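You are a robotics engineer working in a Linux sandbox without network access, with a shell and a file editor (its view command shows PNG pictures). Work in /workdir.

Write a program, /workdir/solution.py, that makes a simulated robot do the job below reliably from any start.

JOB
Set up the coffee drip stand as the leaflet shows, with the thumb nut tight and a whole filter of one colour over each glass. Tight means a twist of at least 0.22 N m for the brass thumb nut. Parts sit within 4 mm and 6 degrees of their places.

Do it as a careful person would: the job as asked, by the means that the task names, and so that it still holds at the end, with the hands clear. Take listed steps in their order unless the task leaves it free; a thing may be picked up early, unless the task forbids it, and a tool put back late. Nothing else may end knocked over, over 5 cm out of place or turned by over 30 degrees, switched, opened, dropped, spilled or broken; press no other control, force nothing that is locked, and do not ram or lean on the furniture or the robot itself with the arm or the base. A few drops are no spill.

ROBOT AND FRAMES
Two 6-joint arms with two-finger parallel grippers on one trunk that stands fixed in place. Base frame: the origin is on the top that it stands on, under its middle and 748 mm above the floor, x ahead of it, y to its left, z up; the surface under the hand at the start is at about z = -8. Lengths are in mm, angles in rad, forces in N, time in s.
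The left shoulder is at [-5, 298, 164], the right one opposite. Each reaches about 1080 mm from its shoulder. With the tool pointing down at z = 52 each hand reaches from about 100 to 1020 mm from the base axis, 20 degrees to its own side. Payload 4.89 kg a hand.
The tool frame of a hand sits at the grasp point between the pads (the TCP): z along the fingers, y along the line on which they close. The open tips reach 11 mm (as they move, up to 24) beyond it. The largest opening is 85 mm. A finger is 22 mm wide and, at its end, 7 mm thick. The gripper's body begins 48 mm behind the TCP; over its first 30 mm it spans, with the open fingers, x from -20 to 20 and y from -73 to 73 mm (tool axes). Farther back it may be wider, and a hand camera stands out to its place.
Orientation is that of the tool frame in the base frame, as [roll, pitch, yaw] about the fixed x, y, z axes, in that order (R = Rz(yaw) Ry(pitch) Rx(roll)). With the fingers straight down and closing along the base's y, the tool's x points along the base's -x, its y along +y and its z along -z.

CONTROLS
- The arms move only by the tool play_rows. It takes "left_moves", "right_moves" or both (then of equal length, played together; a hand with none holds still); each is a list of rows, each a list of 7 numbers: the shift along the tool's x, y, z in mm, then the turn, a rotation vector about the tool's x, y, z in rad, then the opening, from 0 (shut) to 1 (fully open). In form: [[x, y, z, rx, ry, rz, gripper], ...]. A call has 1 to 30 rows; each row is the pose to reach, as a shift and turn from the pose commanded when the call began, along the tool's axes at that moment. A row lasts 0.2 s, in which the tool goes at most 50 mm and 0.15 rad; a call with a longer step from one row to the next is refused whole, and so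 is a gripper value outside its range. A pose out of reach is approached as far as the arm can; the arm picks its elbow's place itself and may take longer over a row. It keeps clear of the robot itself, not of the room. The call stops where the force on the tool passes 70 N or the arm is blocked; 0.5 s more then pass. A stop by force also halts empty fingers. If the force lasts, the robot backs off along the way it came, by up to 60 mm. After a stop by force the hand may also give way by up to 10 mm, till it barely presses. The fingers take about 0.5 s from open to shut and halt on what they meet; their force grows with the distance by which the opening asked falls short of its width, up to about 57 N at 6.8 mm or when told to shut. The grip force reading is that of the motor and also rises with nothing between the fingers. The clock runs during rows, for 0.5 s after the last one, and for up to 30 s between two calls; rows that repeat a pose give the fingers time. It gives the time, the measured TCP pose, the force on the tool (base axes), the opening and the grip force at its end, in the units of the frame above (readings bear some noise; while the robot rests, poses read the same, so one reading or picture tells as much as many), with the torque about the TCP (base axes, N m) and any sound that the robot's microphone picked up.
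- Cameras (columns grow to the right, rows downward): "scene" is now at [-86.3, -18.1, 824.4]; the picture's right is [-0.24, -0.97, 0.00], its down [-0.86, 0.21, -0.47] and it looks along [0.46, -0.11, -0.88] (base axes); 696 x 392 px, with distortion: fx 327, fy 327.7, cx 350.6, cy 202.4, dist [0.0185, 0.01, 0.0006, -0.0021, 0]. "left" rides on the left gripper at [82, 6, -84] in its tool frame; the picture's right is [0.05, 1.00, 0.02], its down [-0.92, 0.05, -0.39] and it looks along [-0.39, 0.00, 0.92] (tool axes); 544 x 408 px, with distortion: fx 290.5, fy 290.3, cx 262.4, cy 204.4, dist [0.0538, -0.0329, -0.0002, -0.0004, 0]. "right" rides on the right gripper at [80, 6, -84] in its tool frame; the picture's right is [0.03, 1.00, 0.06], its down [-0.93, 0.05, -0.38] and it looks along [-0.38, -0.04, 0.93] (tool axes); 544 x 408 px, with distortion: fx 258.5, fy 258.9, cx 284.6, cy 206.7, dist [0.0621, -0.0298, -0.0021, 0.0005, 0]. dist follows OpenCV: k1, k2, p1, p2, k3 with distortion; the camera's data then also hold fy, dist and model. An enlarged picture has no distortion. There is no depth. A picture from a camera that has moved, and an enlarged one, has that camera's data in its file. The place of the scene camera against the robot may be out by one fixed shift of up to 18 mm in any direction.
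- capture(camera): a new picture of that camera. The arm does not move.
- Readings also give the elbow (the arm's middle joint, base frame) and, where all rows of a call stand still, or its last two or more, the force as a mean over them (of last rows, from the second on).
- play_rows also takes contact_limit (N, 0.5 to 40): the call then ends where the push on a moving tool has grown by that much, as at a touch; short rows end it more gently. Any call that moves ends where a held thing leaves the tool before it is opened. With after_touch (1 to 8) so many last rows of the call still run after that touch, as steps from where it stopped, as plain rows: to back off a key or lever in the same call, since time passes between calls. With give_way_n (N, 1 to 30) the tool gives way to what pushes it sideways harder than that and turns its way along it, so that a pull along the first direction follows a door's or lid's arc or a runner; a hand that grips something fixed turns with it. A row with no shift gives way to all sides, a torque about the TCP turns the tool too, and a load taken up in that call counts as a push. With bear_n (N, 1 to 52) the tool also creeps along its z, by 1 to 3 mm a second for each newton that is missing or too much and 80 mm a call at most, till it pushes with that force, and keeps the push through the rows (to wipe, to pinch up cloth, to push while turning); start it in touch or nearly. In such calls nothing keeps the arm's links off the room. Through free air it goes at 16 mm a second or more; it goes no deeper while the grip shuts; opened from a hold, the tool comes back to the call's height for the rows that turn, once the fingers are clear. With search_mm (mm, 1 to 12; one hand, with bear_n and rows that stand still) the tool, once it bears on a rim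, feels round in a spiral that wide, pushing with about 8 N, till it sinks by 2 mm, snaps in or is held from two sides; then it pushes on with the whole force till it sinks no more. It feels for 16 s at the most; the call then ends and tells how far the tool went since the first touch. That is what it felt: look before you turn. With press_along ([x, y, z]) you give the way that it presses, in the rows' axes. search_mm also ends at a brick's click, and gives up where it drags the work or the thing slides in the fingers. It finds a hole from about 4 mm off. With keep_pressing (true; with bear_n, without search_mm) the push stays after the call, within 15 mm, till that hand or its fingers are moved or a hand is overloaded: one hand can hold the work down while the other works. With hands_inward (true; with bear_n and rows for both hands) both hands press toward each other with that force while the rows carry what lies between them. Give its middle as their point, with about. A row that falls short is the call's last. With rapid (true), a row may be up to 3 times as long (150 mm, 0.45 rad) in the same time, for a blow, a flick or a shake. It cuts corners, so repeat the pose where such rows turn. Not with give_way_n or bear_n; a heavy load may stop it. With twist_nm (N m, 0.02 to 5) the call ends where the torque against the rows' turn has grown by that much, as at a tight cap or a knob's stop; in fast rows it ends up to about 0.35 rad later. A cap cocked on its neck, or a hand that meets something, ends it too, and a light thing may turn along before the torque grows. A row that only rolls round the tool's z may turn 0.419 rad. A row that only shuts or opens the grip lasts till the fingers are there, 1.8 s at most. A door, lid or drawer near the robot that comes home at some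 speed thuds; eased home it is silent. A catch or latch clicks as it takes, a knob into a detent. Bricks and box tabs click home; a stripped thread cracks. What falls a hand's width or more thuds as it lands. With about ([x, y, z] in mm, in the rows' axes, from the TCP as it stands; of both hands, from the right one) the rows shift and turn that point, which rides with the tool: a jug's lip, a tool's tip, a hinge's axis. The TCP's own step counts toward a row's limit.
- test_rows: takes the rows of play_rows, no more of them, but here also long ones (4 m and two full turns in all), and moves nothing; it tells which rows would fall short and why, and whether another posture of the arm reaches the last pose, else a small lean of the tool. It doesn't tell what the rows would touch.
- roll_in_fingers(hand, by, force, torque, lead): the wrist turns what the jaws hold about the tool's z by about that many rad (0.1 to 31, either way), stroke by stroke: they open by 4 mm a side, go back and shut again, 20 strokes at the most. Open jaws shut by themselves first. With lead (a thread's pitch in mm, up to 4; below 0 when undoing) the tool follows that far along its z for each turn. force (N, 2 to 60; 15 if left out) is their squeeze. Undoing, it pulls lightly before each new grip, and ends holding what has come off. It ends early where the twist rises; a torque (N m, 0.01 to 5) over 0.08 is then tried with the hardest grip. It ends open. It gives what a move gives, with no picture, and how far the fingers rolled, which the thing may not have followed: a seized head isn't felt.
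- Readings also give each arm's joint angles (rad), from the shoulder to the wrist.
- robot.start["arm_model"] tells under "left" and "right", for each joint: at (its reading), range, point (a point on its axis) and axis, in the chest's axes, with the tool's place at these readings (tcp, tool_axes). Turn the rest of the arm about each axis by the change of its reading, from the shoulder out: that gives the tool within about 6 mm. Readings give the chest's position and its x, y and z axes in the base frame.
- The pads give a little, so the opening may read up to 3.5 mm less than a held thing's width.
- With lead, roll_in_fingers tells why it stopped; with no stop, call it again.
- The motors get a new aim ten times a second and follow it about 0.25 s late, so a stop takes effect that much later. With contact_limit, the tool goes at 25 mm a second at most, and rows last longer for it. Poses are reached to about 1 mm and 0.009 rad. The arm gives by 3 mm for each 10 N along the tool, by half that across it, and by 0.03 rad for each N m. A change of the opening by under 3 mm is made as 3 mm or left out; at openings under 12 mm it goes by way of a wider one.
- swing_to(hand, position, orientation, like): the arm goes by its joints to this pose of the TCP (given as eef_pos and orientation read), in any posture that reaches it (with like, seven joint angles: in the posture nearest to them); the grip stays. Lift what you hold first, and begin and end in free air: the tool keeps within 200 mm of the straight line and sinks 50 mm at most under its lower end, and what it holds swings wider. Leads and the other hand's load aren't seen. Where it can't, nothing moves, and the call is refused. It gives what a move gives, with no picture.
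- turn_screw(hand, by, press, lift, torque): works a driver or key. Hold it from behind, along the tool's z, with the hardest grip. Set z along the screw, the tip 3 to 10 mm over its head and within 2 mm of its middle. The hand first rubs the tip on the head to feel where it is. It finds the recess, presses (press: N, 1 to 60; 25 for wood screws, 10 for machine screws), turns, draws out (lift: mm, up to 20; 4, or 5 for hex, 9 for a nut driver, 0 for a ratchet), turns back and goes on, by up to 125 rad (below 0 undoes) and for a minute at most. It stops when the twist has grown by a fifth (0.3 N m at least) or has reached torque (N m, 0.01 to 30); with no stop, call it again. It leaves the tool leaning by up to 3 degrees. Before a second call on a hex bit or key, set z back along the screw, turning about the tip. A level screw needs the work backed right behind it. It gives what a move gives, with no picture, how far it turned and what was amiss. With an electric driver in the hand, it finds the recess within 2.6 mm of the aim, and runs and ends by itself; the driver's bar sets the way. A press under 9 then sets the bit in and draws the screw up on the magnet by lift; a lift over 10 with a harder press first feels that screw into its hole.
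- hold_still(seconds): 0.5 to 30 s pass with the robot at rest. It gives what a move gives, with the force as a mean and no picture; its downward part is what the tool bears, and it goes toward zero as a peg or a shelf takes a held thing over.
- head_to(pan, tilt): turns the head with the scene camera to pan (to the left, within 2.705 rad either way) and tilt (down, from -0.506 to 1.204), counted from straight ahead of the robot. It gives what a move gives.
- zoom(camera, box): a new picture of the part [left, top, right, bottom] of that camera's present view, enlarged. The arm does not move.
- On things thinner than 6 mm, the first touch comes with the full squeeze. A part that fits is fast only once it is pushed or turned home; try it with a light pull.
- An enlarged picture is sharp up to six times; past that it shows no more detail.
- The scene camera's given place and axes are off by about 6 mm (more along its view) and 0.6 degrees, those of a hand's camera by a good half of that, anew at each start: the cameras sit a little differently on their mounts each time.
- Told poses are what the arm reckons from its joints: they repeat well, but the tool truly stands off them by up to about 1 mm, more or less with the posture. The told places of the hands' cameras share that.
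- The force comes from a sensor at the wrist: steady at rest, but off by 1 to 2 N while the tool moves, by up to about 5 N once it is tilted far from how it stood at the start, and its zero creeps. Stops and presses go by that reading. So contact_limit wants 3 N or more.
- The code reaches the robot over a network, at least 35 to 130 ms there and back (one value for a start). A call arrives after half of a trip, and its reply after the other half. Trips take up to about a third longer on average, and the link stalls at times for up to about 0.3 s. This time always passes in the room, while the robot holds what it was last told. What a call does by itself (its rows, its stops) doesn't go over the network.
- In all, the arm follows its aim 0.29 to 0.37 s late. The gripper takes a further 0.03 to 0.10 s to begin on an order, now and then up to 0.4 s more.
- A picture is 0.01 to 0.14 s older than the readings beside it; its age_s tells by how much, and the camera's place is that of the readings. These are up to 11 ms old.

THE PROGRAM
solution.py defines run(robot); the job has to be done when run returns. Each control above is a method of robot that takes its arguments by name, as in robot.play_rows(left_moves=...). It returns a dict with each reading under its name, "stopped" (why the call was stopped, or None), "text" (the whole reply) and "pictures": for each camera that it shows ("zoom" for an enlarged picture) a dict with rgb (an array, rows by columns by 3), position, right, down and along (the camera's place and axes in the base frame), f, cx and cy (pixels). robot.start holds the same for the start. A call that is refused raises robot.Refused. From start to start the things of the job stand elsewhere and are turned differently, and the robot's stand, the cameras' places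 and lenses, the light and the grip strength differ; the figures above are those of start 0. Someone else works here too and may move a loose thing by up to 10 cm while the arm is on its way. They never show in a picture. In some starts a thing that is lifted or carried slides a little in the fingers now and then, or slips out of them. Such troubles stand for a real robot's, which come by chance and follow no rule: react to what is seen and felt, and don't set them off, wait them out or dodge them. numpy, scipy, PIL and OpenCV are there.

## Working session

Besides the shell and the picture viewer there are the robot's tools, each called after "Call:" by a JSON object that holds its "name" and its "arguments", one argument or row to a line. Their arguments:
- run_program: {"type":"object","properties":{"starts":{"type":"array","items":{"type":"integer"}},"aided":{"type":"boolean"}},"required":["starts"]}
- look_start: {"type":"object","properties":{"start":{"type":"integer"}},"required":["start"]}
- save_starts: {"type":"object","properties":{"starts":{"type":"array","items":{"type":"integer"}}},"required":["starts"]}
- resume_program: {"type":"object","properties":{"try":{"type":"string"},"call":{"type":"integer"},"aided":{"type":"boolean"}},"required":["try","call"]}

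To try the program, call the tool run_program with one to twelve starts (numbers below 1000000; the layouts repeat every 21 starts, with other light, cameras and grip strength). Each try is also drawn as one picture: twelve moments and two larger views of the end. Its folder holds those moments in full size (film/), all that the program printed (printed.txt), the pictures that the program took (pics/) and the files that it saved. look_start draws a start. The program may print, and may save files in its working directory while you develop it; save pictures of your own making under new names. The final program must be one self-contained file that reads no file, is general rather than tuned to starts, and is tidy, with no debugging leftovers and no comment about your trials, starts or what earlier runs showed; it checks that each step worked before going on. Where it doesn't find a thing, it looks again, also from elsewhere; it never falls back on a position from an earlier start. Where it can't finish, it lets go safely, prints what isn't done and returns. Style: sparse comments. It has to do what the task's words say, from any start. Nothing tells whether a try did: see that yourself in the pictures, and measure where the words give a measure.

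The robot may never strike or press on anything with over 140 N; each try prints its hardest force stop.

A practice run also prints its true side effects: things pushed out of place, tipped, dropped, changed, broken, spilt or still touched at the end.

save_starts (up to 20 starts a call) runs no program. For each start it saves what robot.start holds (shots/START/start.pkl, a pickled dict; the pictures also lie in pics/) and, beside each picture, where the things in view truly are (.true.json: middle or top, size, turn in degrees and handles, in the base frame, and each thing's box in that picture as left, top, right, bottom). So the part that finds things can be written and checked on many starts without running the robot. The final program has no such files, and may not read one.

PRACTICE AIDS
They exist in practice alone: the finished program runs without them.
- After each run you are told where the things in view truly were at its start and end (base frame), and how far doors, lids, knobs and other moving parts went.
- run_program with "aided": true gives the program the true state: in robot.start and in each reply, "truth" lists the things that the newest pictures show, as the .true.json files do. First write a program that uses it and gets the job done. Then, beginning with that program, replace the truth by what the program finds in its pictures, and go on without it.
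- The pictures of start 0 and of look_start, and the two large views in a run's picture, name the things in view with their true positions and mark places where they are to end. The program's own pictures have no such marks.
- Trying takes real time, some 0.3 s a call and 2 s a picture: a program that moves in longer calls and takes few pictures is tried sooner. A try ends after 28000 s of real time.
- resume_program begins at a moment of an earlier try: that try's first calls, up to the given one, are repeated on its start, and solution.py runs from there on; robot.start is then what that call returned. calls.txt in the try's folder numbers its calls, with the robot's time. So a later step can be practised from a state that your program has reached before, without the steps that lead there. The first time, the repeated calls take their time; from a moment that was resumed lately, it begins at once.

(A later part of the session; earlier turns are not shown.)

```bash
cd /workdir && cat dev/p1_shapes.py dev/p2_vision.py
```

```text
"""Sets up the coffee drip stand: glasses, bridge, thumb nut, then the filters part by part."""

from collections import namedtuple
from contextlib import suppress
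from functools import cached_property, lru_cache
from itertools import chain, islice

import cv2
import numpy as np
from scipy.spatial.transform import Rotation


class Trouble(Exception):
    """A step did not work."""


class NoWay(Trouble):
    """An arm has no clear way to where it should go."""


# ---------------------------------------------------------------- geometry

DOWN = np.diag([-1.0, 1.0, -1.0, 1.0])
UP = np.array([0.0, 0.0, 1.0])
inverse = np.linalg.inv


def frame(turn=(0, 0, 0), place=(0, 0, 0)):
    pose = np.eye(4)
    pose[:3, :3] = cv2.Rodrigues(np.array(turn, float))[0]
    pose[:3, 3] = place
    return pose


def shift(x, y, z):
    return frame(place=(x, y, z))


def spin(angle):
    return frame((0, 0, angle))


def pitch(angle):
    return frame((0, angle, 0))


def apply(pose, points):
    return np.asarray(points) @ pose[:3, :3].T + pose[:3, 3]


def turn_of(pose):
    return Rotation.from_matrix(pose[..., :3, :3]).as_rotvec()


def heading_of(pose):
    return np.arctan2(pose[1, 0], pose[0, 0])


def tilt_of(pose):
    return np.arccos(np.clip(pose[2, 2], -1, 1))


def norm(vectors):
    return np.linalg.norm(vectors, axis=-1)


def unit(vectors):
    return vectors / np.maximum(norm(vectors), 1e-9)[..., None]


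def dot(a, b):
    return np.sum(a * b, axis=-1)


def wrap(angle):
    return (angle + np.pi) % (2 * np.pi) - np.pi


def circle(count):
    return np.arange(count) * 2 * np.pi / count


def ring(count):
    return np.c_[np.cos(circle(count)), np.sin(circle(count)), np.zeros(count)]


def swing(start, end):
    """Rotation vector of the shortest turn from one direction to another."""
    axis = np.cross(start, end)
    return unit(axis) * np.arctan2(norm(axis), start @ end)


# ---------------------------------------------------------------- shapes

VOID, BODY, DARK, TRIM = range(4)

# An upright prism: a rectangle of half sides hx, hy about (x, 0), grown by a radius r0..r1.
Slab = namedtuple("Slab", "z0 z1 r0 r1 stuff x hx hy", defaults=(BODY, 0, 0, 0))

# Measures of the kit at scale 1, from the middle of each thing's underside.
SPAN = 78
SHAPES = {
    "base": [Slab(0, 22, 13, 13, BODY, 0, 117, 42), Slab(22, 111.5, 2, 2, BODY, 0, 25.8, 13),
             Slab(111.5, 135.5, 3.8, 3.8, TRIM)]
    + [slab for side in (-1, 1) for slab in (Slab(17, 22, 25.6, 25.6, VOID, side * SPAN),
                                             Slab(16, 17, 25.6, 25.6, DARK, side * SPAN))],
    "bridge": [Slab(0, 12, 1, 1, BODY, 0, 46, 21), Slab(0, 12, 4.5, 4.5, VOID)]
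    + [Slab(0, 12, r, r, stuff, side * x) for side in (-1, 1)
       for r, stuff, x in ((41.8, BODY, SPAN), (28, VOID, SPAN), (3.4, VOID, 20))],
    "glass": [Slab(0, 75, 24.1, 28.9), Slab(7.5, 75, 21.6, 26.2, VOID)],
    "nut": [Slab(0, 4.5, 8, 8, TRIM), Slab(4.5, 15, 14.8, 14.8, TRIM), Slab(15, 16, 14.8, 14.8),
            Slab(0, 16, 4.2, 4.2, VOID)],
    "saucer": [Slab(0, 7, 25, 26.5), Slab(7, 8, 39, 39), Slab(8, 18, 29.5, 29.5),
               Slab(8, 14, 26.3, 26.3, VOID), Slab(14, 18, 26.3, 27.7, VOID)],
    "chamber": [Slab(0, 49, 25.4, 25.5), Slab(49, 50, 26.7, 26.7), Slab(15, 50, 23.3, 23.3, VOID),
                Slab(3, 15, 23.3, 23.3, DARK)],
    "press": [Slab(0, 1.5, 20, 22.2), Slab(1.5, 2.7, 22.2, 22.2), Slab(2.7, 13, 3.5, 3.5), Slab(13, 27, 6.5, 6.5)],
    "lid": [Slab(0, 7, 21, 22.5), Slab(7, 8, 28.5, 28.5), Slab(8, 13.5, 28.5, 7),
            Slab(13.5, 26, 7, 7, DARK), Slab(26, 28, 7, 5, DARK)],
    "panel": [Slab(0, 0.6, 7, 7, DARK, 0, 74, 27.5), Slab(0.6, 1.2, 9.3, 9.3, DARK),
              Slab(0.6, 1.2, 24.3, 24.3, BODY, 48.7), Slab(0.6, 1.2, 24.3, 24.3, DARK, -48.7)],
    "leaflet": [Slab(z, z + 30, 1, 1, BODY, 97 + z / 4, 97 - z / 4, 210) for z in range(0, 270, 30)],
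    "trunk": [Slab(-20, 210, 50, 50, BODY, -80, 80), Slab(210, 900, 35, 35, BODY, -90, 85)],
    "floor": [Slab(-300, 0, 2000, 2000)],
    "foot": [Slab(-20, 40, 80, 80), Slab(40, 235, 66, 66)],
}

# Where the leaflet carries its panel "from above"; the panel's x points to the disc of its colour.
PANEL_ON_LEAFLET = shift(22, -100, 44) @ pitch(-1.08)

# The gold lettering on the front of the post.
LABEL = np.array([(x, -15, z) for x in range(-18, 19, 3) for z in range(60, 77, 4)])

# The outer part of a press's plate.
PLATE = np.vstack([radius * ring(120) for radius in (17, 18, 19, 20)]) + 2.7 * UP

# Width between the pads, heights for the fingertips, and the most that the hand should lean.
Grip = namedtuple("Grip", "width heights lean")
GRIPS = {
    "glass": Grip(57, (50,), 0.95), "bridge": Grip(45, (2.5,), 0.5), "nut": Grip(29, (6.5,), 0.65),
    "saucer": Grip(58.6, (10,), 0.65), "chamber": Grip(51, (29,), 0.65), "press": Grip(13, (18, 5), 0.25),
    "lid": Grip(14, (15.5,), 0.65),
}

# Height of a part's underside on the stand; how far above that it can first touch, and when it counts as in.
Seat = namedtuple("Seat", "height depth slack")
SEATS = {
    "glass": Seat(17.5, 5, 2.2), "bridge": Seat(112, 24, 15), "nut": Seat(132.5, 3.6, 0.8),
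    "saucer": Seat(118, 6, 3), "chamber": Seat(126, 10, 4), "press": Seat(141.3, 35, 4), "lid": Seat(170, 6, 3),
}
THREAD, TIGHT = 8.5, 0.35

# Tilts in degrees at which a toppled part comes to rest.
TOPPLED = {"glass": 86, "nut": 90, "chamber": 89, "press": 123}


def slab_offsets(slab, points):
    """How far points lie outside a slab's wall, and outside its ends."""
    x, y, z = points[..., 0] - slab.x, points[..., 1], points[..., 2]
    if slab.hx:
        x, y = np.maximum(abs(x) - slab.hx, 0), np.maximum(abs(y) - slab.hy, 0)
    radius = slab.r0 if slab.r0 == slab.r1 else np.interp(z, (slab.z0, slab.z1), (slab.r0, slab.r1))
    return np.sqrt(x * x + y * y) - radius, np.maximum(slab.z0 - z, z - slab.z1)


def slab_outline(slab, z, radius, spacing):
    """Points round a slab at one height, with their outward directions."""
    count = 4 * max(1, round(radius * np.pi / 2 / spacing))
    angles = circle(count) + np.pi / count
    outward = [np.c_[np.cos(angles), np.sin(angles)]]
    half = np.array([slab.hx, slab.hy])
    core = [np.sign(outward[0]) * half]
    for normal in np.array([(1, 0), (-1, 0), (0, 1), (0, -1)]):
        along = abs(normal[::-1]) * half
        steps = np.linspace(-1, 1, int(2 * along.sum() / spacing))
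        core.append(normal * half + steps[:, None] * along)
        outward.append(np.tile(normal, (len(steps), 1)))
    core, outward = (np.pad(np.vstack(rows), ((0, 0), (0, 1))) for rows in (core, outward))
    return core + radius * outward + (slab.x, 0, z), outward


def stuff_at(shape, points):
    stuff = np.full(points.shape[:-1], VOID, np.uint8)
    heights = np.ascontiguousarray(points[..., 2])
    for slab in shape:
        level = (heights >= slab.z0) & (heights <= slab.z1)
        level[level] = slab_offsets(slab, points[level])[0] < 0
        stuff[level] = slab.stuff
    return stuff


@lru_cache
def creases(shape):
    """Points on a shape's level edges, each with the way along the edge and the way into free air."""
    spacing = max(abs(slab.x) + slab.hx + slab.r1 for slab in shape) ** 0.5 / 1.6
    angles = circle(8)[:, None] + np.pi / 8
    rows = []
    for slab in shape:
        for z, radius in ((slab.z0, slab.r0), (slab.z1, slab.r1)):
            points, outward = slab_outline(slab, z, radius, min(spacing, 1 + radius + slab.hx))
            probes = np.cos(angles) * outward[:, None] + np.sin(angles) * UP
            free = stuff_at(shape, points[:, None] + 0.5 * probes) == VOID
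            airward = unit(np.sum(probes * free[..., None], axis=1))
            rows.append(np.stack([points, np.cross(UP, outward), airward], 1)[free.sum(1) % 4 > 0])
    return np.vstack(rows)


def flanks(shape, eye):
    """As creases, for the lines where a shape's walls turn away from an eye."""
    rows = [np.empty((0, 3, 3))]
    for slab in shape:
        rise, growth = slab.z1 - slab.z0, slab.r1 - slab.r0
        shares = np.linspace(0, 1, int(rise / 5) + 2)[1:-1, None]
        for centre in {(slab.x + i * slab.hx, j * slab.hy, slab.z0) for i in (-1, 1) for j in (-1, 1)}:
            away = eye - centre
            ratio = (slab.r0 + growth * away[2] / rise) / max(norm(away[:2]), 1e-6)
            if slab.stuff == VOID or abs(ratio) >= 1:
                continue
            for angle in np.arctan2(away[1], away[0]) + np.arccos(ratio) * np.array([-1, 1]):
                outward = np.array([np.cos(angle), np.sin(angle), 0])
                along = rise * UP + growth * outward
                points = centre + slab.r0 * outward + shares * along
                rows.append(np.stack(np.broadcast_arrays(points, unit(along), outward), 1))
    return np.vstack(rows)


class Thing:
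    def __init__(self, kind, colour=None, pose=None, scale=1.0, shape=None):
        self.kind, self.colour, self.pose, self.scale = kind, colour, pose, scale
        self.shape = tuple(shape or SHAPES[kind])

    def __str__(self):
        return f"{self.colour} {self.kind}"

    def at(self, pose):
        return Thing(self.kind, self.colour, pose, self.scale, self.shape)

    @property
    def height(self):
        return self.scale * max(slab.z1 for slab in self.shape)

    @property
    def radius(self):
        return self.scale * max(abs(s.x) + s.hx + max(s.r0, s.r1) for s in self.shape)

    @property
    def middle(self):
        return apply(self.pose, (0, 0, self.height / 2))

    @property
    def toppled(self):
        return self.kind in TOPPLED and tilt_of(self.pose) > 0.8

    def hull(self, pose=None):
        return apply(self.pose if pose is None else pose, self.scale * creases(self.shape)[:, 0])

    def moved(self, turn=(0, 0, 0), offset=0):
        """The thing turned about its middle and shifted."""
        return self.at(frame(turn, self.middle + offset) @ shift(*-self.middle) @ self.pose)

    def resting(self, tilt):
        """Its poses on a floor at z = 0 with a tilt in degrees, for all headings that look different."""
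        headings = circle(16) if tilt % 180 else circle(32)[:16] if self.shape[0].hx else [0]
        pose = pitch(np.radians(tilt)) @ shift(0, 0, -self.height / 2)
        return [shift(0, 0, -self.hull(pose)[:, 2].min()) @ spin(heading) @ pose for heading in headings]

    def local(self, points):
        return apply(inverse(self.pose), points) / self.scale

    def distance(self, points):
        local = self.local(points)
        nearest = np.inf
        for slab in self.shape:
            wall, end = slab_offsets(slab, local)
            if slab.stuff == VOID:
                nearest = np.maximum(nearest, np.minimum(-wall, local[..., 2] - slab.z0))
            else:
                outside = np.hypot(np.maximum(wall, 0), np.maximum(end, 0))
                nearest = np.minimum(nearest, outside + np.minimum(np.maximum(wall, end), 0))
        return nearest * self.scale

    def stuff_before(self, eye, points):
        """What the lines of sight from an eye meet first on their way to the points."""
        eye = self.local(eye)
        rays = self.local(points) - eye + 1e-9
        box = np.array([[-self.radius, -self.radius, 0], [self.radius, self.radius, self.height]])
        crossings = (box[:, None] / self.scale - eye) / rays
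        enter, leave = crossings.min(0).max(1), np.minimum(crossings.max(0).min(1), 1)
        through = enter < leave
        shares = np.linspace(enter[through] + 1e-5, leave[through] - 1e-5, 48, dtype=np.float32).T
        passed = stuff_at(self.shape, np.float32(eye) + shares[..., None] * np.float32(rays[through, None]))
        stuff = np.full(len(rays), VOID)
        stuff[through] = passed[np.arange(len(passed)), np.argmax(passed != VOID, axis=1)]
        return stuff

    def edges(self, eye):
        """Points on the edges that face an eye, and their directions, in the shape's own frame."""
        rows = np.vstack([creases(self.shape), flanks(self.shape, self.local(eye))])
        beside = apply(self.pose, self.scale * (rows[:, 0] + 0.3 * rows[:, 2]))
        rows = rows[self.stuff_before(eye, beside) == VOID]
        return rows[:, 0], rows[:, 1]


# ---------------------------------------------------------------- pictures

# Hue in degrees and saturation, each from and to.
COLOURS = {"red": (-25, 12, 0.48, 2), "wooden": (8, 31, 0.2, 0.72), "brass": (30, 64, 0.28, 2),
           "green": (115, 171, 0.3, 2), "blue": (195, 265, 0.1, 2), "clear": (-99, 999, -1, 0.45)}

# How far a fit may shift (mm) and turn (rad) a thing about x, y and z, and change its scale.
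SLIDING = (20, 20, 0.5, 1e-4, 1e-4, 0.2, 1e-5)
LOOSE = (20, 20, 5, 0.3, 0.3, 0.3, 1e-5)
HELD = (3, 3, 3, 0.05, 0.05, 0.05, 1e-5)
UNMEASURED = (20, 20, 10, 1e-4, 1e-4, 0.2, 0.06)

TABLE_SPOTS = np.array([(x, y, 0) for x in range(100, 520, 20) for y in range(-460, 461, 20)])
SEARCH_SPOTS = np.array([(x, y, 0) for x in range(-60, 600, 100) for y in range(-750, 751, 100)])
WHOLE = (0, 0, 1, 1)

# Scores from which a sighting is worth a closer look, bears out an earlier one, and is believed by itself.
FAINT, STILL, SURE = 0.3, 0.4, 0.48
Sighting = namedtuple("Sighting", "score thing")


def likeliest(*sightings):
    return max(sightings, key=lambda found: found.score)


def camera_frame(picture):
    pose = np.eye(4)
    axes = np.column_stack([picture["right"], picture["down"], picture["along"]])
    pose[:3, :3] = Rotation.from_matrix(axes).as_matrix()
    pose[:3, 3] = picture["position"]
    return pose


def patch_of(reach, step):
    marks = np.arange(-reach, reach + 1, step)
    return np.array([(x, y, 0) for x in marks for y in marks])


def sample(image, pixels):
    pixels = np.float32(pixels)
    return cv2.remap(image, pixels[..., 0], pixels[..., 1], cv2.INTER_LINEAR)


def doubled(directions):
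    """Directions in the picture with their angle doubled, so that opposite ones are alike."""
    x, y = directions[..., 0], directions[..., 1]
    return np.stack([x * x - y * y, 2 * x * y], -1)


class Camera:
    def __init__(self, robot, name, picture, carrier):
        self.robot, self.name = robot, name
        self.mount = inverse(carrier) @ camera_frame(picture)
        self.focal, self.centre = picture["f"], np.array([picture["cx"], picture["cy"]])
        self.size = np.array(picture["rgb"].shape[1::-1])
        self.correction = np.eye(4)
        self.table_colours = np.full((1, 3), 128.0)

    def view(self, carrier, points=None, box=None, balls=None):
        """An enlarged picture of the points, or of a box given in shares of the whole view."""
        if box is None:
            local = apply(inverse(carrier @ self.mount), points)
            pixels = self.centre + self.focal * local[:, :2] / np.maximum(local[:, 2:], 20)
            low = np.clip(pixels.min(0) - 12, 0, self.size - 80)
            high = np.clip(pixels.max(0) + 12, low + 80, self.size)
        else:
            low, high = np.reshape(box, (2, 2)) * self.size
        reply = self.robot.zoom(camera=self.name, box=[int(v) for v in (*low, *high)])
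        return self.develop(reply["pictures"]["zoom"], balls)

    def develop(self, picture, balls):
        centre = np.array([picture["cx"], picture["cy"]]) - 0.5
        view = View(self, np.asarray(picture["rgb"]), camera_frame(picture), picture["f"], centre, balls)
        columns, rows = view.project(TABLE_SPOTS[view.shows(TABLE_SPOTS)]).astype(int).T
        self.table_colours = np.vstack([self.table_colours, view.rgb[rows, columns]])
        return view

    def white(self):
        brightness = self.table_colours.min(1)
        return np.median(self.table_colours[brightness >= np.percentile(brightness, 65)], axis=0)


class View:
    def __init__(self, camera, rgb, told, focal, centre, balls):
        self.camera, self.rgb, self.told = camera, rgb, told
        self.focal, self.centre, self.balls = focal, centre, balls
        self.masks = {}

    @property
    def pose(self):
        return self.told @ self.camera.correction

    @property
    def eye(self):
        return self.pose[:3, 3]

    def project(self, points):
        local = (points - self.eye) @ self.pose[:3, :3]
        return self.centre + self.focal * local[..., :2] / np.maximum(local[..., 2:], 1)

    def rays(self, pixels):
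        flat = (pixels - self.centre) / self.focal
        return flat @ self.pose[:3, :2].T + self.pose[:3, 2]

    def at_height(self, pixels, height):
        rays = self.rays(pixels)
        return self.eye + rays * (height - self.eye[2]) / rays[..., 2:]

    def grain(self, points):
        """Millimetres to a pixel at the points."""
        return np.maximum((points - self.eye) @ self.pose[:3, 2], 1) / self.focal

    def shows(self, points, others=()):
        """Which points lie in the picture, hidden neither by the hand nor by other things."""
        pixels = self.project(points)
        shown = np.all((pixels > 2) & (pixels < np.array(self.rgb.shape[1::-1]) - 3), axis=1)
        if self.balls is not None:
            centres = self.balls[:, :3] - self.eye
            along = unit(points - self.eye) @ centres.T
            passing = dot(centres, centres) - along ** 2 < self.balls[:, 3] ** 2
            shown &= ~np.any(passing & (along > 40) & (along < norm(points - self.eye)[:, None]), axis=1)
        for other in others:
            shown[shown] = other.stuff_before(self.eye, points[shown] + 0.7 * UP) == VOID
        return shown

    @cached_property
    def halved(self):
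        return View(self.camera, cv2.pyrDown(self.rgb), self.told, self.focal / 2, self.centre / 2, self.balls)

    def coarsened(self, point, grain):
        fine = self.grain(point) * 1.5 < grain and len(self.rgb) > 50
        return self.halved.coarsened(point, grain) if fine else self

    @cached_property
    def contrast(self):
        """Each pixel's squared gradient, with its direction doubled."""
        levels = np.log(cv2.GaussianBlur(np.float32(self.rgb), (0, 0), 0.8) + 40)
        slopes = np.stack([cv2.Scharr(levels, -1, *order, scale=1 / 32) for order in ((1, 0), (0, 1))], -1)
        return doubled(slopes).sum(2)

    def mask(self, colour):
        """1 where the picture has the colour, -1 where it has another, 0 where shade or glare hides it."""
        if colour not in self.masks:
            balanced = np.float32(cv2.GaussianBlur(self.rgb, (0, 0), 0.8) / self.camera.white())
            hue, saturation, value = cv2.split(cv2.cvtColor(balanced, cv2.COLOR_RGB2HSV))
            hue = (hue + 60) % 360 - 60
            first, last, palest, deepest = COLOURS[colour]
            inside = np.min([(hue - first) / 5, (last - hue) / 5, (saturation - palest) / 0.1,
                             (deepest - saturation) / 0.1], axis=0)
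            if colour == "brass":
                inside = np.maximum(inside, np.where(saturation < palest + 0.1, 10 * (value - 1.08), -1))
            lit = np.clip((value - 0.06) / 0.16, 0, 1) * ((inside > 0) | (value < 1.2))
            self.masks[colour] = np.clip(2 * inside, -1, 1) * lit
        return self.masks[colour]

    def tint(self, colour, points):
        return sample(self.mask(colour), self.project(points)[None])[0]

    def outline(self, thing, others):
        """The thing's edges that this view shows."""
        points, along = thing.edges(self.eye)
        shown = self.shows(apply(thing.pose, thing.scale * points), others)
        return points[shown], along[shown]

    def trace(self, thing, outline, offset=0):
        """An outline's points in the room and in the picture, their normals there, and their weights."""
        points = apply(thing.pose, thing.scale * outline[0]) + offset
        pixels = self.project(points)
        along = self.project(points + outline[1] @ thing.pose[:3, :3].T) - pixels
        return points, pixels, unit(along)[:, ::-1] * (1, -1), np.minimum(norm(along) * self.grain(points), 1)

    def nearest_edges(self, pixels, normals, spread):
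        """How far along each normal the likeliest edge lies, in pixels, and how distinct it is."""
        reach = int(2.5 * spread) + 2
        steps = np.arange(-reach, reach + 1)
        profiles = sample(self.contrast, pixels[:, None] + steps[:, None] * normals[:, None])
        profiles = np.sqrt(np.maximum(dot(profiles, doubled(normals)[:, None]), 0))
        before, peak, after = profiles[:, :-2], profiles[:, 1:-1], profiles[:, 2:]
        places = steps[1:-1] + 0.5 * (after - before) / np.maximum(2 * peak - before - after, 1e-6)
        distinct = (peak >= np.maximum(before, after)) * peak ** 2 / (peak ** 2 + 0.04 ** 2)
        best = np.arange(len(pixels)), np.argmax(distinct * np.exp(-0.5 * (places / spread) ** 2), axis=1)
        return np.clip(places[best], -reach, reach), distinct[best]


def colour_probes(view, thing, pixels, normals, others):
    """Pixels beside an outline, weighted up where the thing's colour is due and down where it is not."""
    beside = max(2.5, 1.6 / view.grain(thing.middle))
    probes = np.vstack([pixels[::2] + beside * normals[::2], pixels[1::2] - beside * normals[1::2]])
    far = view.eye + 3000 * view.rays(probes)
    stuff = thing.stuff_before(view.eye, far)
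    plain = view.shows(far, [other for other in others if other.colour == thing.colour])
    due, dark = stuff == BODY, (stuff == DARK) & plain
    outside = (stuff == VOID) & plain & (thing.colour != "clear")
    return probes, due / max(due.sum(), 1) - outside / max(outside.sum(), 10) - dark / max(2 * dark.sum(), 10)


def match(thing, view, reach, others=(), taken=()):
    """Slides a thing sideways, by up to the reach, to where its outline and colour suit the view best."""
    middle = thing.middle
    view = view.coarsened(middle, max(1.3, thing.radius / 30))
    _, pixels, normals, weights = view.trace(thing, view.outline(thing, others))
    if len(pixels) < 15:
        return Sighting(0.0, thing)
    probes, shares = colour_probes(view, thing, pixels, normals, others)
    pixels, probes = np.rint(pixels).astype(int), np.rint(probes).astype(int)
    low, high = (extreme(np.vstack([pixels, probes]), axis=0) for extreme in (np.min, np.max))
    template = np.zeros((*(high - low + 1)[::-1], 3), np.float32)
    np.add.at(template[..., :2], tuple((pixels - low).T[::-1]), doubled(normals) * (weights / weights.sum())[:, None])
    np.add.at(template[..., 2], tuple((probes - low).T[::-1]), shares / 2)
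    margin = int(reach / view.grain(middle))
    grid = np.dstack(np.meshgrid(*(np.arange(a - margin, b + margin + 1) for a, b in zip(low, high))))
    contrast = sample(view.contrast, grid)
    patch = np.dstack([contrast / (norm(contrast)[..., None] + 0.05 ** 2), sample(view.mask(thing.colour), grid)])
    scores = cv2.matchTemplate(patch, template, cv2.TM_CCORR)
    for other in taken:
        centre = view.project(other.middle) - view.project(middle) + margin
        cv2.circle(scores, [int(v) for v in centre], int(25 / view.grain(middle)), -1, cv2.FILLED)
    _, score, _, place = cv2.minMaxLoc(scores)
    offset = view.at_height(view.project(middle) + place - margin, middle[2]) - middle
    return Sighting(score / 2, thing.moved(offset=offset))


def agreement(thing, view, others, tolerance=0.6):
    """How well a view bears out a thing's outline and colour, from 0 to 1."""
    view = view.coarsened(thing.middle, tolerance / 2)
    _, pixels, normals, weights = view.trace(thing, view.outline(thing, others))
    if len(pixels) < 15:
        return 0.0
    spread = max(1.0, tolerance / view.grain(thing.middle))
    misses, distinct = view.nearest_edges(pixels, normals, spread)
    probes, shares = colour_probes(view, thing, pixels, normals, others)
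    votes = sample(view.mask(thing.colour), probes[None])[0] * shares
    colour = min(1 + votes[votes < 0].sum(), 4 * votes[(shares > 0) & (votes > 0)].sum())
    hits = weights * distinct * np.exp(-0.5 * (misses / spread) ** 2)
    edges = hits.sum() / weights.sum()
    if thing.toppled:
        # Half of such an outline is found at any corner, so the faintest side counts.
        sides = unit(pixels - view.project(thing.middle)) @ ring(8)[:, :2].T > 0.85
        edges = min(edges, 1.4 * np.min((hits @ sides + 0.4) / (weights @ sides + 1)))
    agreement.last = edges, colour  # DEV
    return edges * np.clip(1.5 * colour - 0.2, 0, 1)


def fit(thing, views, freedom, others=(), reach=6, cameras=()):
    """Draws a thing's edges onto those in the views, and with that corrects the mounts of any cameras given.

    Each view may also be out by a small offset of its own, which starts from a match within the reach.
    """
    start, middle = thing, thing.middle
    matches = {view: match(thing, view, reach, others) for view in views if view.shows(thing.hull()).mean() > 0.3}
    least = max([0.1] + [0.6 * found.score for found in matches.values()])
    views = [view for view, found in matches.items() if found.score > least]
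    if not views:
        return Sighting(0.0, thing)
    corrections = [camera.correction for camera in cameras]
    doubts = np.r_[freedom, [0.5] * 3 * len(views), [4, 4, 7, 0.007, 0.007, 0.007] * len(cameras)]
    values = np.zeros(len(doubts))
    first_mount = 7 + 3 * len(views)
    offsets, mounts = values[7:first_mount].reshape(-1, 3), values[first_mount:].reshape(-1, 6)
    offsets[:] = [matches[view].thing.middle - middle for view in views]
    for stage, spread in enumerate(np.geomspace(max(2.0, thing.radius / 25), 0.4, 9)):
        if stage % 4 == 0:
            outlines = [view.outline(thing.moved(offset=offset), others) for view, offset in zip(views, offsets)]
        stiffness, pull = np.diag(doubts ** -2.0), -values / doubts ** 2
        for k, view in enumerate(views):
            view = view.coarsened(middle, spread / 2)
            points, pixels, normals, weights = view.trace(thing, outlines[k], offsets[k])
            if not len(points):
                continue
            grain = view.grain(middle)
            misses, distinct = view.nearest_edges(pixels, normals, max(1.0, spread / grain))
            weights *= distinct / (1 + (misses / max(0.7, 0.7 * spread / grain)) ** 2) / (spread + grain) ** 2
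            across = unit(np.cross(view.rays(pixels + normals[:, ::-1] * (-1, 1)), points - view.eye))
            slopes = np.zeros((len(points), len(values)))
            slopes[:, :7] = np.c_[across, np.cross(points - thing.middle, across),
                                  dot(points - thing.pose[:3, 3], across)]
            slopes[:, 7 + 3 * k:10 + 3 * k] = across
            if view.camera in cameras:
                column = first_mount + 6 * cameras.index(view.camera)
                moves = np.stack([across, np.cross(points - view.eye, across)], 1)
                slopes[:, column:column + 6] = -(moves @ view.pose[:3, :3]).reshape(-1, 6)
            stiffness += slopes.T * weights @ slopes
            pull += slopes.T @ (weights * misses * view.grain(points))
        values += np.linalg.solve(stiffness, pull)
        thing = start.moved(values[3:6], values[:3])
        thing.scale *= 1 + values[6]
        for camera, correction, mount in zip(cameras, corrections, mounts):
            camera.correction = correction @ frame(mount[3:], mount[:3])
    scores = [agreement(thing.moved(offset=offset), view, others) / (1 + (norm(offset) / 5) ** 4)
              for view, offset in zip(views, offsets)]
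    fit.last = views, offsets, scores  # DEV
    return Sighting(np.mean(scores) / (1 + (values[2] / 18) ** 4), thing)


def refine(thing, views, freedom, others=()):
    """The best of several fits that begin at and about a thing's supposed pose."""
    found = likeliest(*(fit(thing, views, freedom, others, reach) for reach in (0, 6)))
    if found.score > 0.75:
        return found
    starts = [thing.moved(offset=2.5 * way) for way in ring(5)]
    if freedom in (LOOSE, HELD):
        starts += [found.thing.moved(0.25 * way) for way in ring(5)]
    rival = likeliest(*(fit(start, views, freedom, others, 0) for start in starts))
    return rival if rival.score > found.score + 0.05 else found


def search(thing, views, spots, stances, freedom, others=()):
    """The best sighting of a thing that rests, in one of the stances, in the 100 mm square about any of the spots."""
    screens = [other for other in others if other.kind in ("leaflet", "base")]
    around = thing.at(stances[0]).middle + patch_of(np.clip(thing.radius + 20, 55, 100), 6)

    def in_sight(found, view):
        return view.shows(found.hull(), screens).mean() > (0.97 if found.toppled else 0.8)

    matches = []
    for view in views:
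        for spot in spots[view.shows(spots)]:
            if np.sum(view.tint(thing.colour, spot + around) > 0.3) > thing.radius / 4:
                for stance in stances:
                    score, found = match(thing.at(shift(*spot) @ stance), view, 72, screens, others)
                    if score > 0.25 and in_sight(found, view):
                        matches.append(Sighting(agreement(found, view, (), 2.0) if found.toppled else score, found))
    leads = []
    for _, found in sorted(matches, key=lambda found: -found.score):
        if len(leads) < 5 and sum(norm(found.middle - lead.middle) < 25 for lead in leads) < 2:
            leads.append(found)
    sightings = [fit(lead, [view for view in views if in_sight(lead, view)], freedom, screens, 8) for lead in leads]
    sightings = [found for found in sightings
                 if all(other.distance(found.thing.hull()).min() > -8 for other in others)]
    search.last = len(matches), sightings  # DEV
    return likeliest(Sighting(0.0, thing), *sightings)
```

```bash
cd /workdir && cat dev/p3_arm.py
```

```text
# ---------------------------------------------------------------- arms

UPPER_ARM, FOREARM, WRIST_OFFSET, KNUCKLE, TOOL = 425, 392, 134, 100, 242
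SHOULDER_RADIUS = 90
WIDEST = 85.0
TWIST_RANGE = 2.9


def tip_reach(opening):
    """How far the fingertips reach beyond the TCP."""
    return np.sqrt(57.15 ** 2 - (opening / 2 - 5) ** 2) - 33.1


def hand_balls(opening):
    """The hand as rows of x, y, z and radius in the tool frame."""
    half, tip = opening / 2, tip_reach(opening)
    finger = [(x, half + 3.5, tip - 3.5, 4) for x in (-7.5, 0, 7.5)]
    finger += [(x, half + 7 + k * k / 2, tip - 13 - 9 * k, 7.5 + k) for x in (-4, 4) for k in range(4)]
    finger += [(x, half + 9, tip - 46, 10) for x in (-10, 10)]
    finger += list(np.linspace((0, half + 23, tip - 55, 14), (0, 57, -68 - 0.28 * opening, 14), 4))
    finger += [(0, 18, -72, 22)]
    body = [(0, 0, z, 42) for z in (-125, -160, -200)]
    body += [(0, 0, -TOOL, 58), (82, 0, -103, 25), (55, 0, -115, 14), (-42, 0, -106, 26)]
    return np.vstack([finger, np.multiply(finger, (1, -1, 1, 1)), body])


def straight(start, end, count=24):
    change = inverse(start) @ end
    turn = turn_of(change)
    return np.array([start @ frame(turn * k, change[:3, 3] * k) for k in np.linspace(0, 1, count)])


def paced(path, step):
    """Poses for successive rows along a path, easing in and out."""
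    changes = inverse(path[:-1]) @ path[1:]
    turns = turn_of(changes)
    costs = np.maximum(norm(changes[:, :3, 3]) / step, norm(turns) / min(0.135, step / 150))
    marks = np.r_[0, np.cumsum(costs + 1e-9)]
    count = int(np.ceil(marks[-1])) + 1
    speeds = np.r_[0.5, np.ones(count - 2), 0.5]
    places = np.interp(np.cumsum(speeds) / speeds.sum() * marks[-1], marks, np.arange(len(path)))
    poses = []
    for place in places:
        k = min(int(place), len(changes) - 1)
        poses.append(path[k] @ frame(turns[k] * (place - k), changes[k, :3, 3] * (place - k)))
    return np.array(poses)


class Arm:
    def __init__(self, robot, side):
        self.robot, self.side = robot, side
        self.sign = 1 if side == "left" else -1
        start = robot.start
        self.foot = np.add(start["chest position"], start["arm_model"][side]["point"][0])
        self.read(start)
        self.opening = min(self.gap, WIDEST)
        self.load = self.hold = self.taken_at = None
        self.camera = Camera(robot, side, start["pictures"][side], self.pose)
        self.calibrated = False
        self.rests = np.array([self.from_polar([self.sign * bearing, 520, 340, 0, 0, -0.3 * self.sign])
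                               for bearing in np.linspace(1.25, -1.25, 11)])

    def read(self, reply):
        turn = Rotation.from_euler("xyz", reply[f"{self.side}_orientation"]).as_rotvec()
        self.pose = frame(turn, reply[f"{self.side}_eef_pos"])
        self.gap = reply[f"{self.side}_finger_gap"]
        self.squeeze = reply[f"{self.side}_finger_force"]
        self.force = np.array(reply[f"{self.side}_force"])
        self.torque = np.array(reply[f"{self.side}_wrist_torque"])

    def posture(self, poses):
        """For tool poses: the margin to the limits of reach, the wrist's twist and balls round the links."""
        tcp, axis, back = poses[:, :3, 3] - self.foot, poses[:, :3, 2], poses[:, :3, 0]
        wrist = tcp - TOOL * axis
        radius = norm(wrist[:, :2])
        azimuth = np.arctan2(wrist[:, 1], wrist[:, 0])
        azimuth += self.sign * np.arcsin(np.minimum(WRIST_OFFSET / radius, 1))
        ahead = np.c_[np.cos(azimuth), np.sin(azimuth), 0 * azimuth]
        across = np.cross(UP, ahead)
        inward = -self.sign * across
        knuckle = unit(np.cross(axis, across))
        twist = np.arctan2(dot(np.cross(knuckle, back), axis), -dot(knuckle, back))
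        joint = wrist - KNUCKLE * knuckle
        end = joint - WRIST_OFFSET * inward
        span = norm(end)
        bend = np.clip((span ** 2 + UPPER_ARM ** 2 - FOREARM ** 2) / (2 * span * UPPER_ARM), -1, 1)
        rise = np.arctan2(end[:, 2], dot(end, ahead)) + np.arccos(bend)
        elbow = UPPER_ARM * (np.cos(rise)[:, None] * ahead + np.sin(rise)[:, None] * UP)

        def from_shoulder(point):
            return norm(point - np.clip(dot(point, inward), 0, 140)[:, None] * inward)

        margin = np.min([span - 162, 795 - span, radius - 215, 100 * (TWIST_RANGE - abs(twist)),
                         100 * (2.8 - abs(azimuth)), 200 * (0.85 - abs(dot(axis, across))),
                         from_shoulder(tcp - 60 * axis) - 158,
                         from_shoulder(tcp + 85 * back - 100 * axis) - 105], axis=0)
        links = [joint] + [end + k * (elbow - end) for k in (0, 0.2, 0.4, 0.7, 1)]
        links += [elbow + WRIST_OFFSET * inward, WRIST_OFFSET * inward]
        return margin, twist, np.stack(links, 1) + self.foot

    def twist(self, pose):
        return self.posture(pose[None])[1][0]

    def limbs(self, pose):
        """The upper arm, the forearm and the hand, as things for the other arm to keep off."""
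        links = self.posture(pose[None])[2][0]
        spans = (links[7], links[6]), (links[5], links[1]), apply(pose, [(0, 0, -40), (0, 0, -TOOL)])
        return [Thing("link", pose=frame(swing(UP, unit(b - a)), a), shape=[Slab(-85, norm(b - a) + 65, 108, 108)])
                for a, b in spans]

    def clearance(self, poses, things, opening, with_load=True):
        """Least distance from the arm to the things, for each pose."""
        balls = hand_balls(opening)
        if self.load and with_load:
            balls = np.vstack([balls, np.pad(self.load.hull(self.hold), ((0, 0), (0, 1)))])
        links = self.posture(poses)[2]
        centres = np.einsum("nij,kj->nki", poses[:, :3, :3], balls[:, :3]) + poses[:, None, :3, 3]
        centres = np.concatenate([centres, links[:, :-1]], 1)
        radii = np.r_[balls[:, 3], np.full(links.shape[1] - 1, 58)]
        gaps = np.full(centres.shape[:2], 100.0)
        for thing in things:
            near = norm(centres - thing.middle) - radii < 1.6 * thing.radius + thing.height / 2 + 50
            gaps[near] = np.minimum(gaps[near], thing.distance(centres[near]) - radii[near.nonzero()[1]])
            # The shoulder sweeps so low round the foot that it can meet a tall part.
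            if thing.kind in GRIPS and thing.hull()[:, 2].max() > self.foot[2] - SHOULDER_RADIUS:
                beside = norm(links[:, -1, :2] - thing.middle[:2]) - thing.radius - SHOULDER_RADIUS / 2
                gaps = np.minimum(gaps, beside[:, None])
        return gaps.min(1)

    def moves(self, changes):
        return {f"{self.side}_moves": np.c_[changes, np.full(len(changes), self.opening / WIDEST)].tolist()}

    def changes_to(self, poses):
        """Shifts and turns to as many of the poses as one call can take."""
        changes = inverse(self.pose) @ poses[:30]
        turns = turn_of(changes)
        return np.c_[changes[:, :3, 3], turns][:np.argmax(np.r_[norm(turns[:-1]) > 2.9, True]) + 1]

    def can_follow(self, poses):
        return "fall short" not in self.robot.test_rows(**self.moves(self.changes_to(poses)))["text"]

    def send(self, changes, **options):
        """Plays rows of shifts and turns at the present opening. Returns why that ended early, or None."""
        try:
            reply = self.robot.play_rows(**self.moves(changes), **options)
        except self.robot.Refused as refusal:
            raise Trouble(f"the {self.side} arm refused a move: {refusal}") from refusal
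        self.read(reply)
        return reply["stopped"]

    def is_off(self, pose, distance, angle):
        error = inverse(pose) @ self.pose
        return norm(error[:3, 3]) > distance or norm(turn_of(error)) > angle

    def play(self, poses, **options):
        """Goes through poses, one a row. Returns whether a touch ended that, if it was asked to feel for one."""
        while len(poses):
            changes = self.changes_to(poses)
            goal, poses = poses[len(changes) - 1], poses[len(changes):]
            stop = self.send(changes, **options)
            if stop and "contact_limit" in options:
                return True
            if not stop and self.is_off(goal, 5, 0.012):
                stop = self.send(np.zeros((1, 6)))
            if stop or self.is_off(goal, 15, 0.06):
                raise Trouble(f"the {self.side} arm did not get there: {stop or 'it fell short'}")
        return False

    def line(self, goal, step=25.0, **options):
        return self.play(paced(straight(self.pose, goal), step), **options)

    def rise(self, height, step=25.0):
        self.line(shift(0, 0, height) @ self.pose, step)

    def roll(self, angle, step, **options):
        count = int(abs(angle) / step) + 1
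        return self.send(np.outer(np.arange(1, count + 1), [0, 0, 0, 0, 0, angle / count]), **options)

    def open_to(self, opening):
        self.opening = float(np.clip(opening, 0, WIDEST))
        self.send(np.zeros((1, 6)))

    def holds(self, width):
        return self.squeeze > 6 and abs(self.gap + 1 - width) < 3

    def polar(self, pose):
        """A pose as the wrist's bearing and distance from the foot, the height, the lean and the twist."""
        wrist = apply(pose, (0, 0, -TOOL)) - self.foot
        bearing = np.arctan2(wrist[1], wrist[0])
        level = spin(-bearing) @ pose @ DOWN
        lean = swing(UP, level[:3, 2])
        about = self.twist(pose) + 0.4 * self.sign
        twist = about + wrap(heading_of(frame(-lean) @ level) - about)
        return np.array([bearing, norm(wrist[:2]), pose[2, 3], lean[0], lean[1], twist])

    def from_polar(self, values):
        bearing, radius, height, lean_x, lean_y, twist = values
        pose = spin(bearing) @ frame((lean_x, lean_y, 0), (radius, 0, 0)) @ spin(twist) @ DOWN
        pose[:3, 3] += self.foot + TOOL * pose[:3, 2]
        pose[2, 3] = height
        return pose

    def routes(self, goal, things, opening):
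        """Ways round the foot to a pose: the lowest that keep well clear of the things, then the narrow ones."""
        ends = self.polar(self.pose), self.polar(goal)
        lanes, narrow = [(0, 2000), (340, 680), (290, 310)], []
        for height in np.arange(min(ends[0][2], ends[1][2]), 480, 30):
            for lane in tuple(lanes):
                vias = [np.r_[end[0], np.clip(end[1], *lane), max(end[2], height), end[3:]] for end in ends]
                values = np.vstack([np.linspace(ends[0], vias[0], 12), np.linspace(*vias, 45),
                                    np.linspace(vias[1], ends[1], 12)])
                path = np.array([self.from_polar(v) for v in values])
                margin = self.posture(path)[0]
                if margin.min() < min(0, margin[0], margin[-1]) - 3:
                    continue
                gaps = self.clearance(path, things, opening)
                wanted = np.min([gaps[k] - 3 + 0.15 * norm(path[:, :3, 3] - path[k, :3, 3])
                                 for k in (0, -1)], axis=0)
                slack = np.min(gaps - np.minimum(wanted, 25))
                if slack >= 0:
                    lanes.remove(lane)
                    yield path
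                elif slack > -12:
                    narrow.append((slack, path))
        yield from (path for _, path in sorted(narrow, key=lambda way: -way[0])[:2])

    def travel(self, goals, things, opening=None):
        """Goes to the first of the goals to which there is a clear way."""
        opening = self.opening if opening is None else min(opening, WIDEST)
        ways = (paced(path, 36.0 if self.load else 44.0)
                for goal in goals for path in self.routes(goal, things, max(opening, self.gap)))
        first = next(ways, None)
        if first is None:
            raise NoWay(f"there is no clear way for the {self.side} arm")
        self.opening = opening
        self.play(next(filter(self.can_follow, chain([first], islice(ways, 12))), first))

    def look(self, points=None, box=None):
        balls = hand_balls(self.gap)
        balls[:, :3] = apply(self.pose, balls[:, :3])
        return self.camera.view(self.pose, points, box, balls)
```

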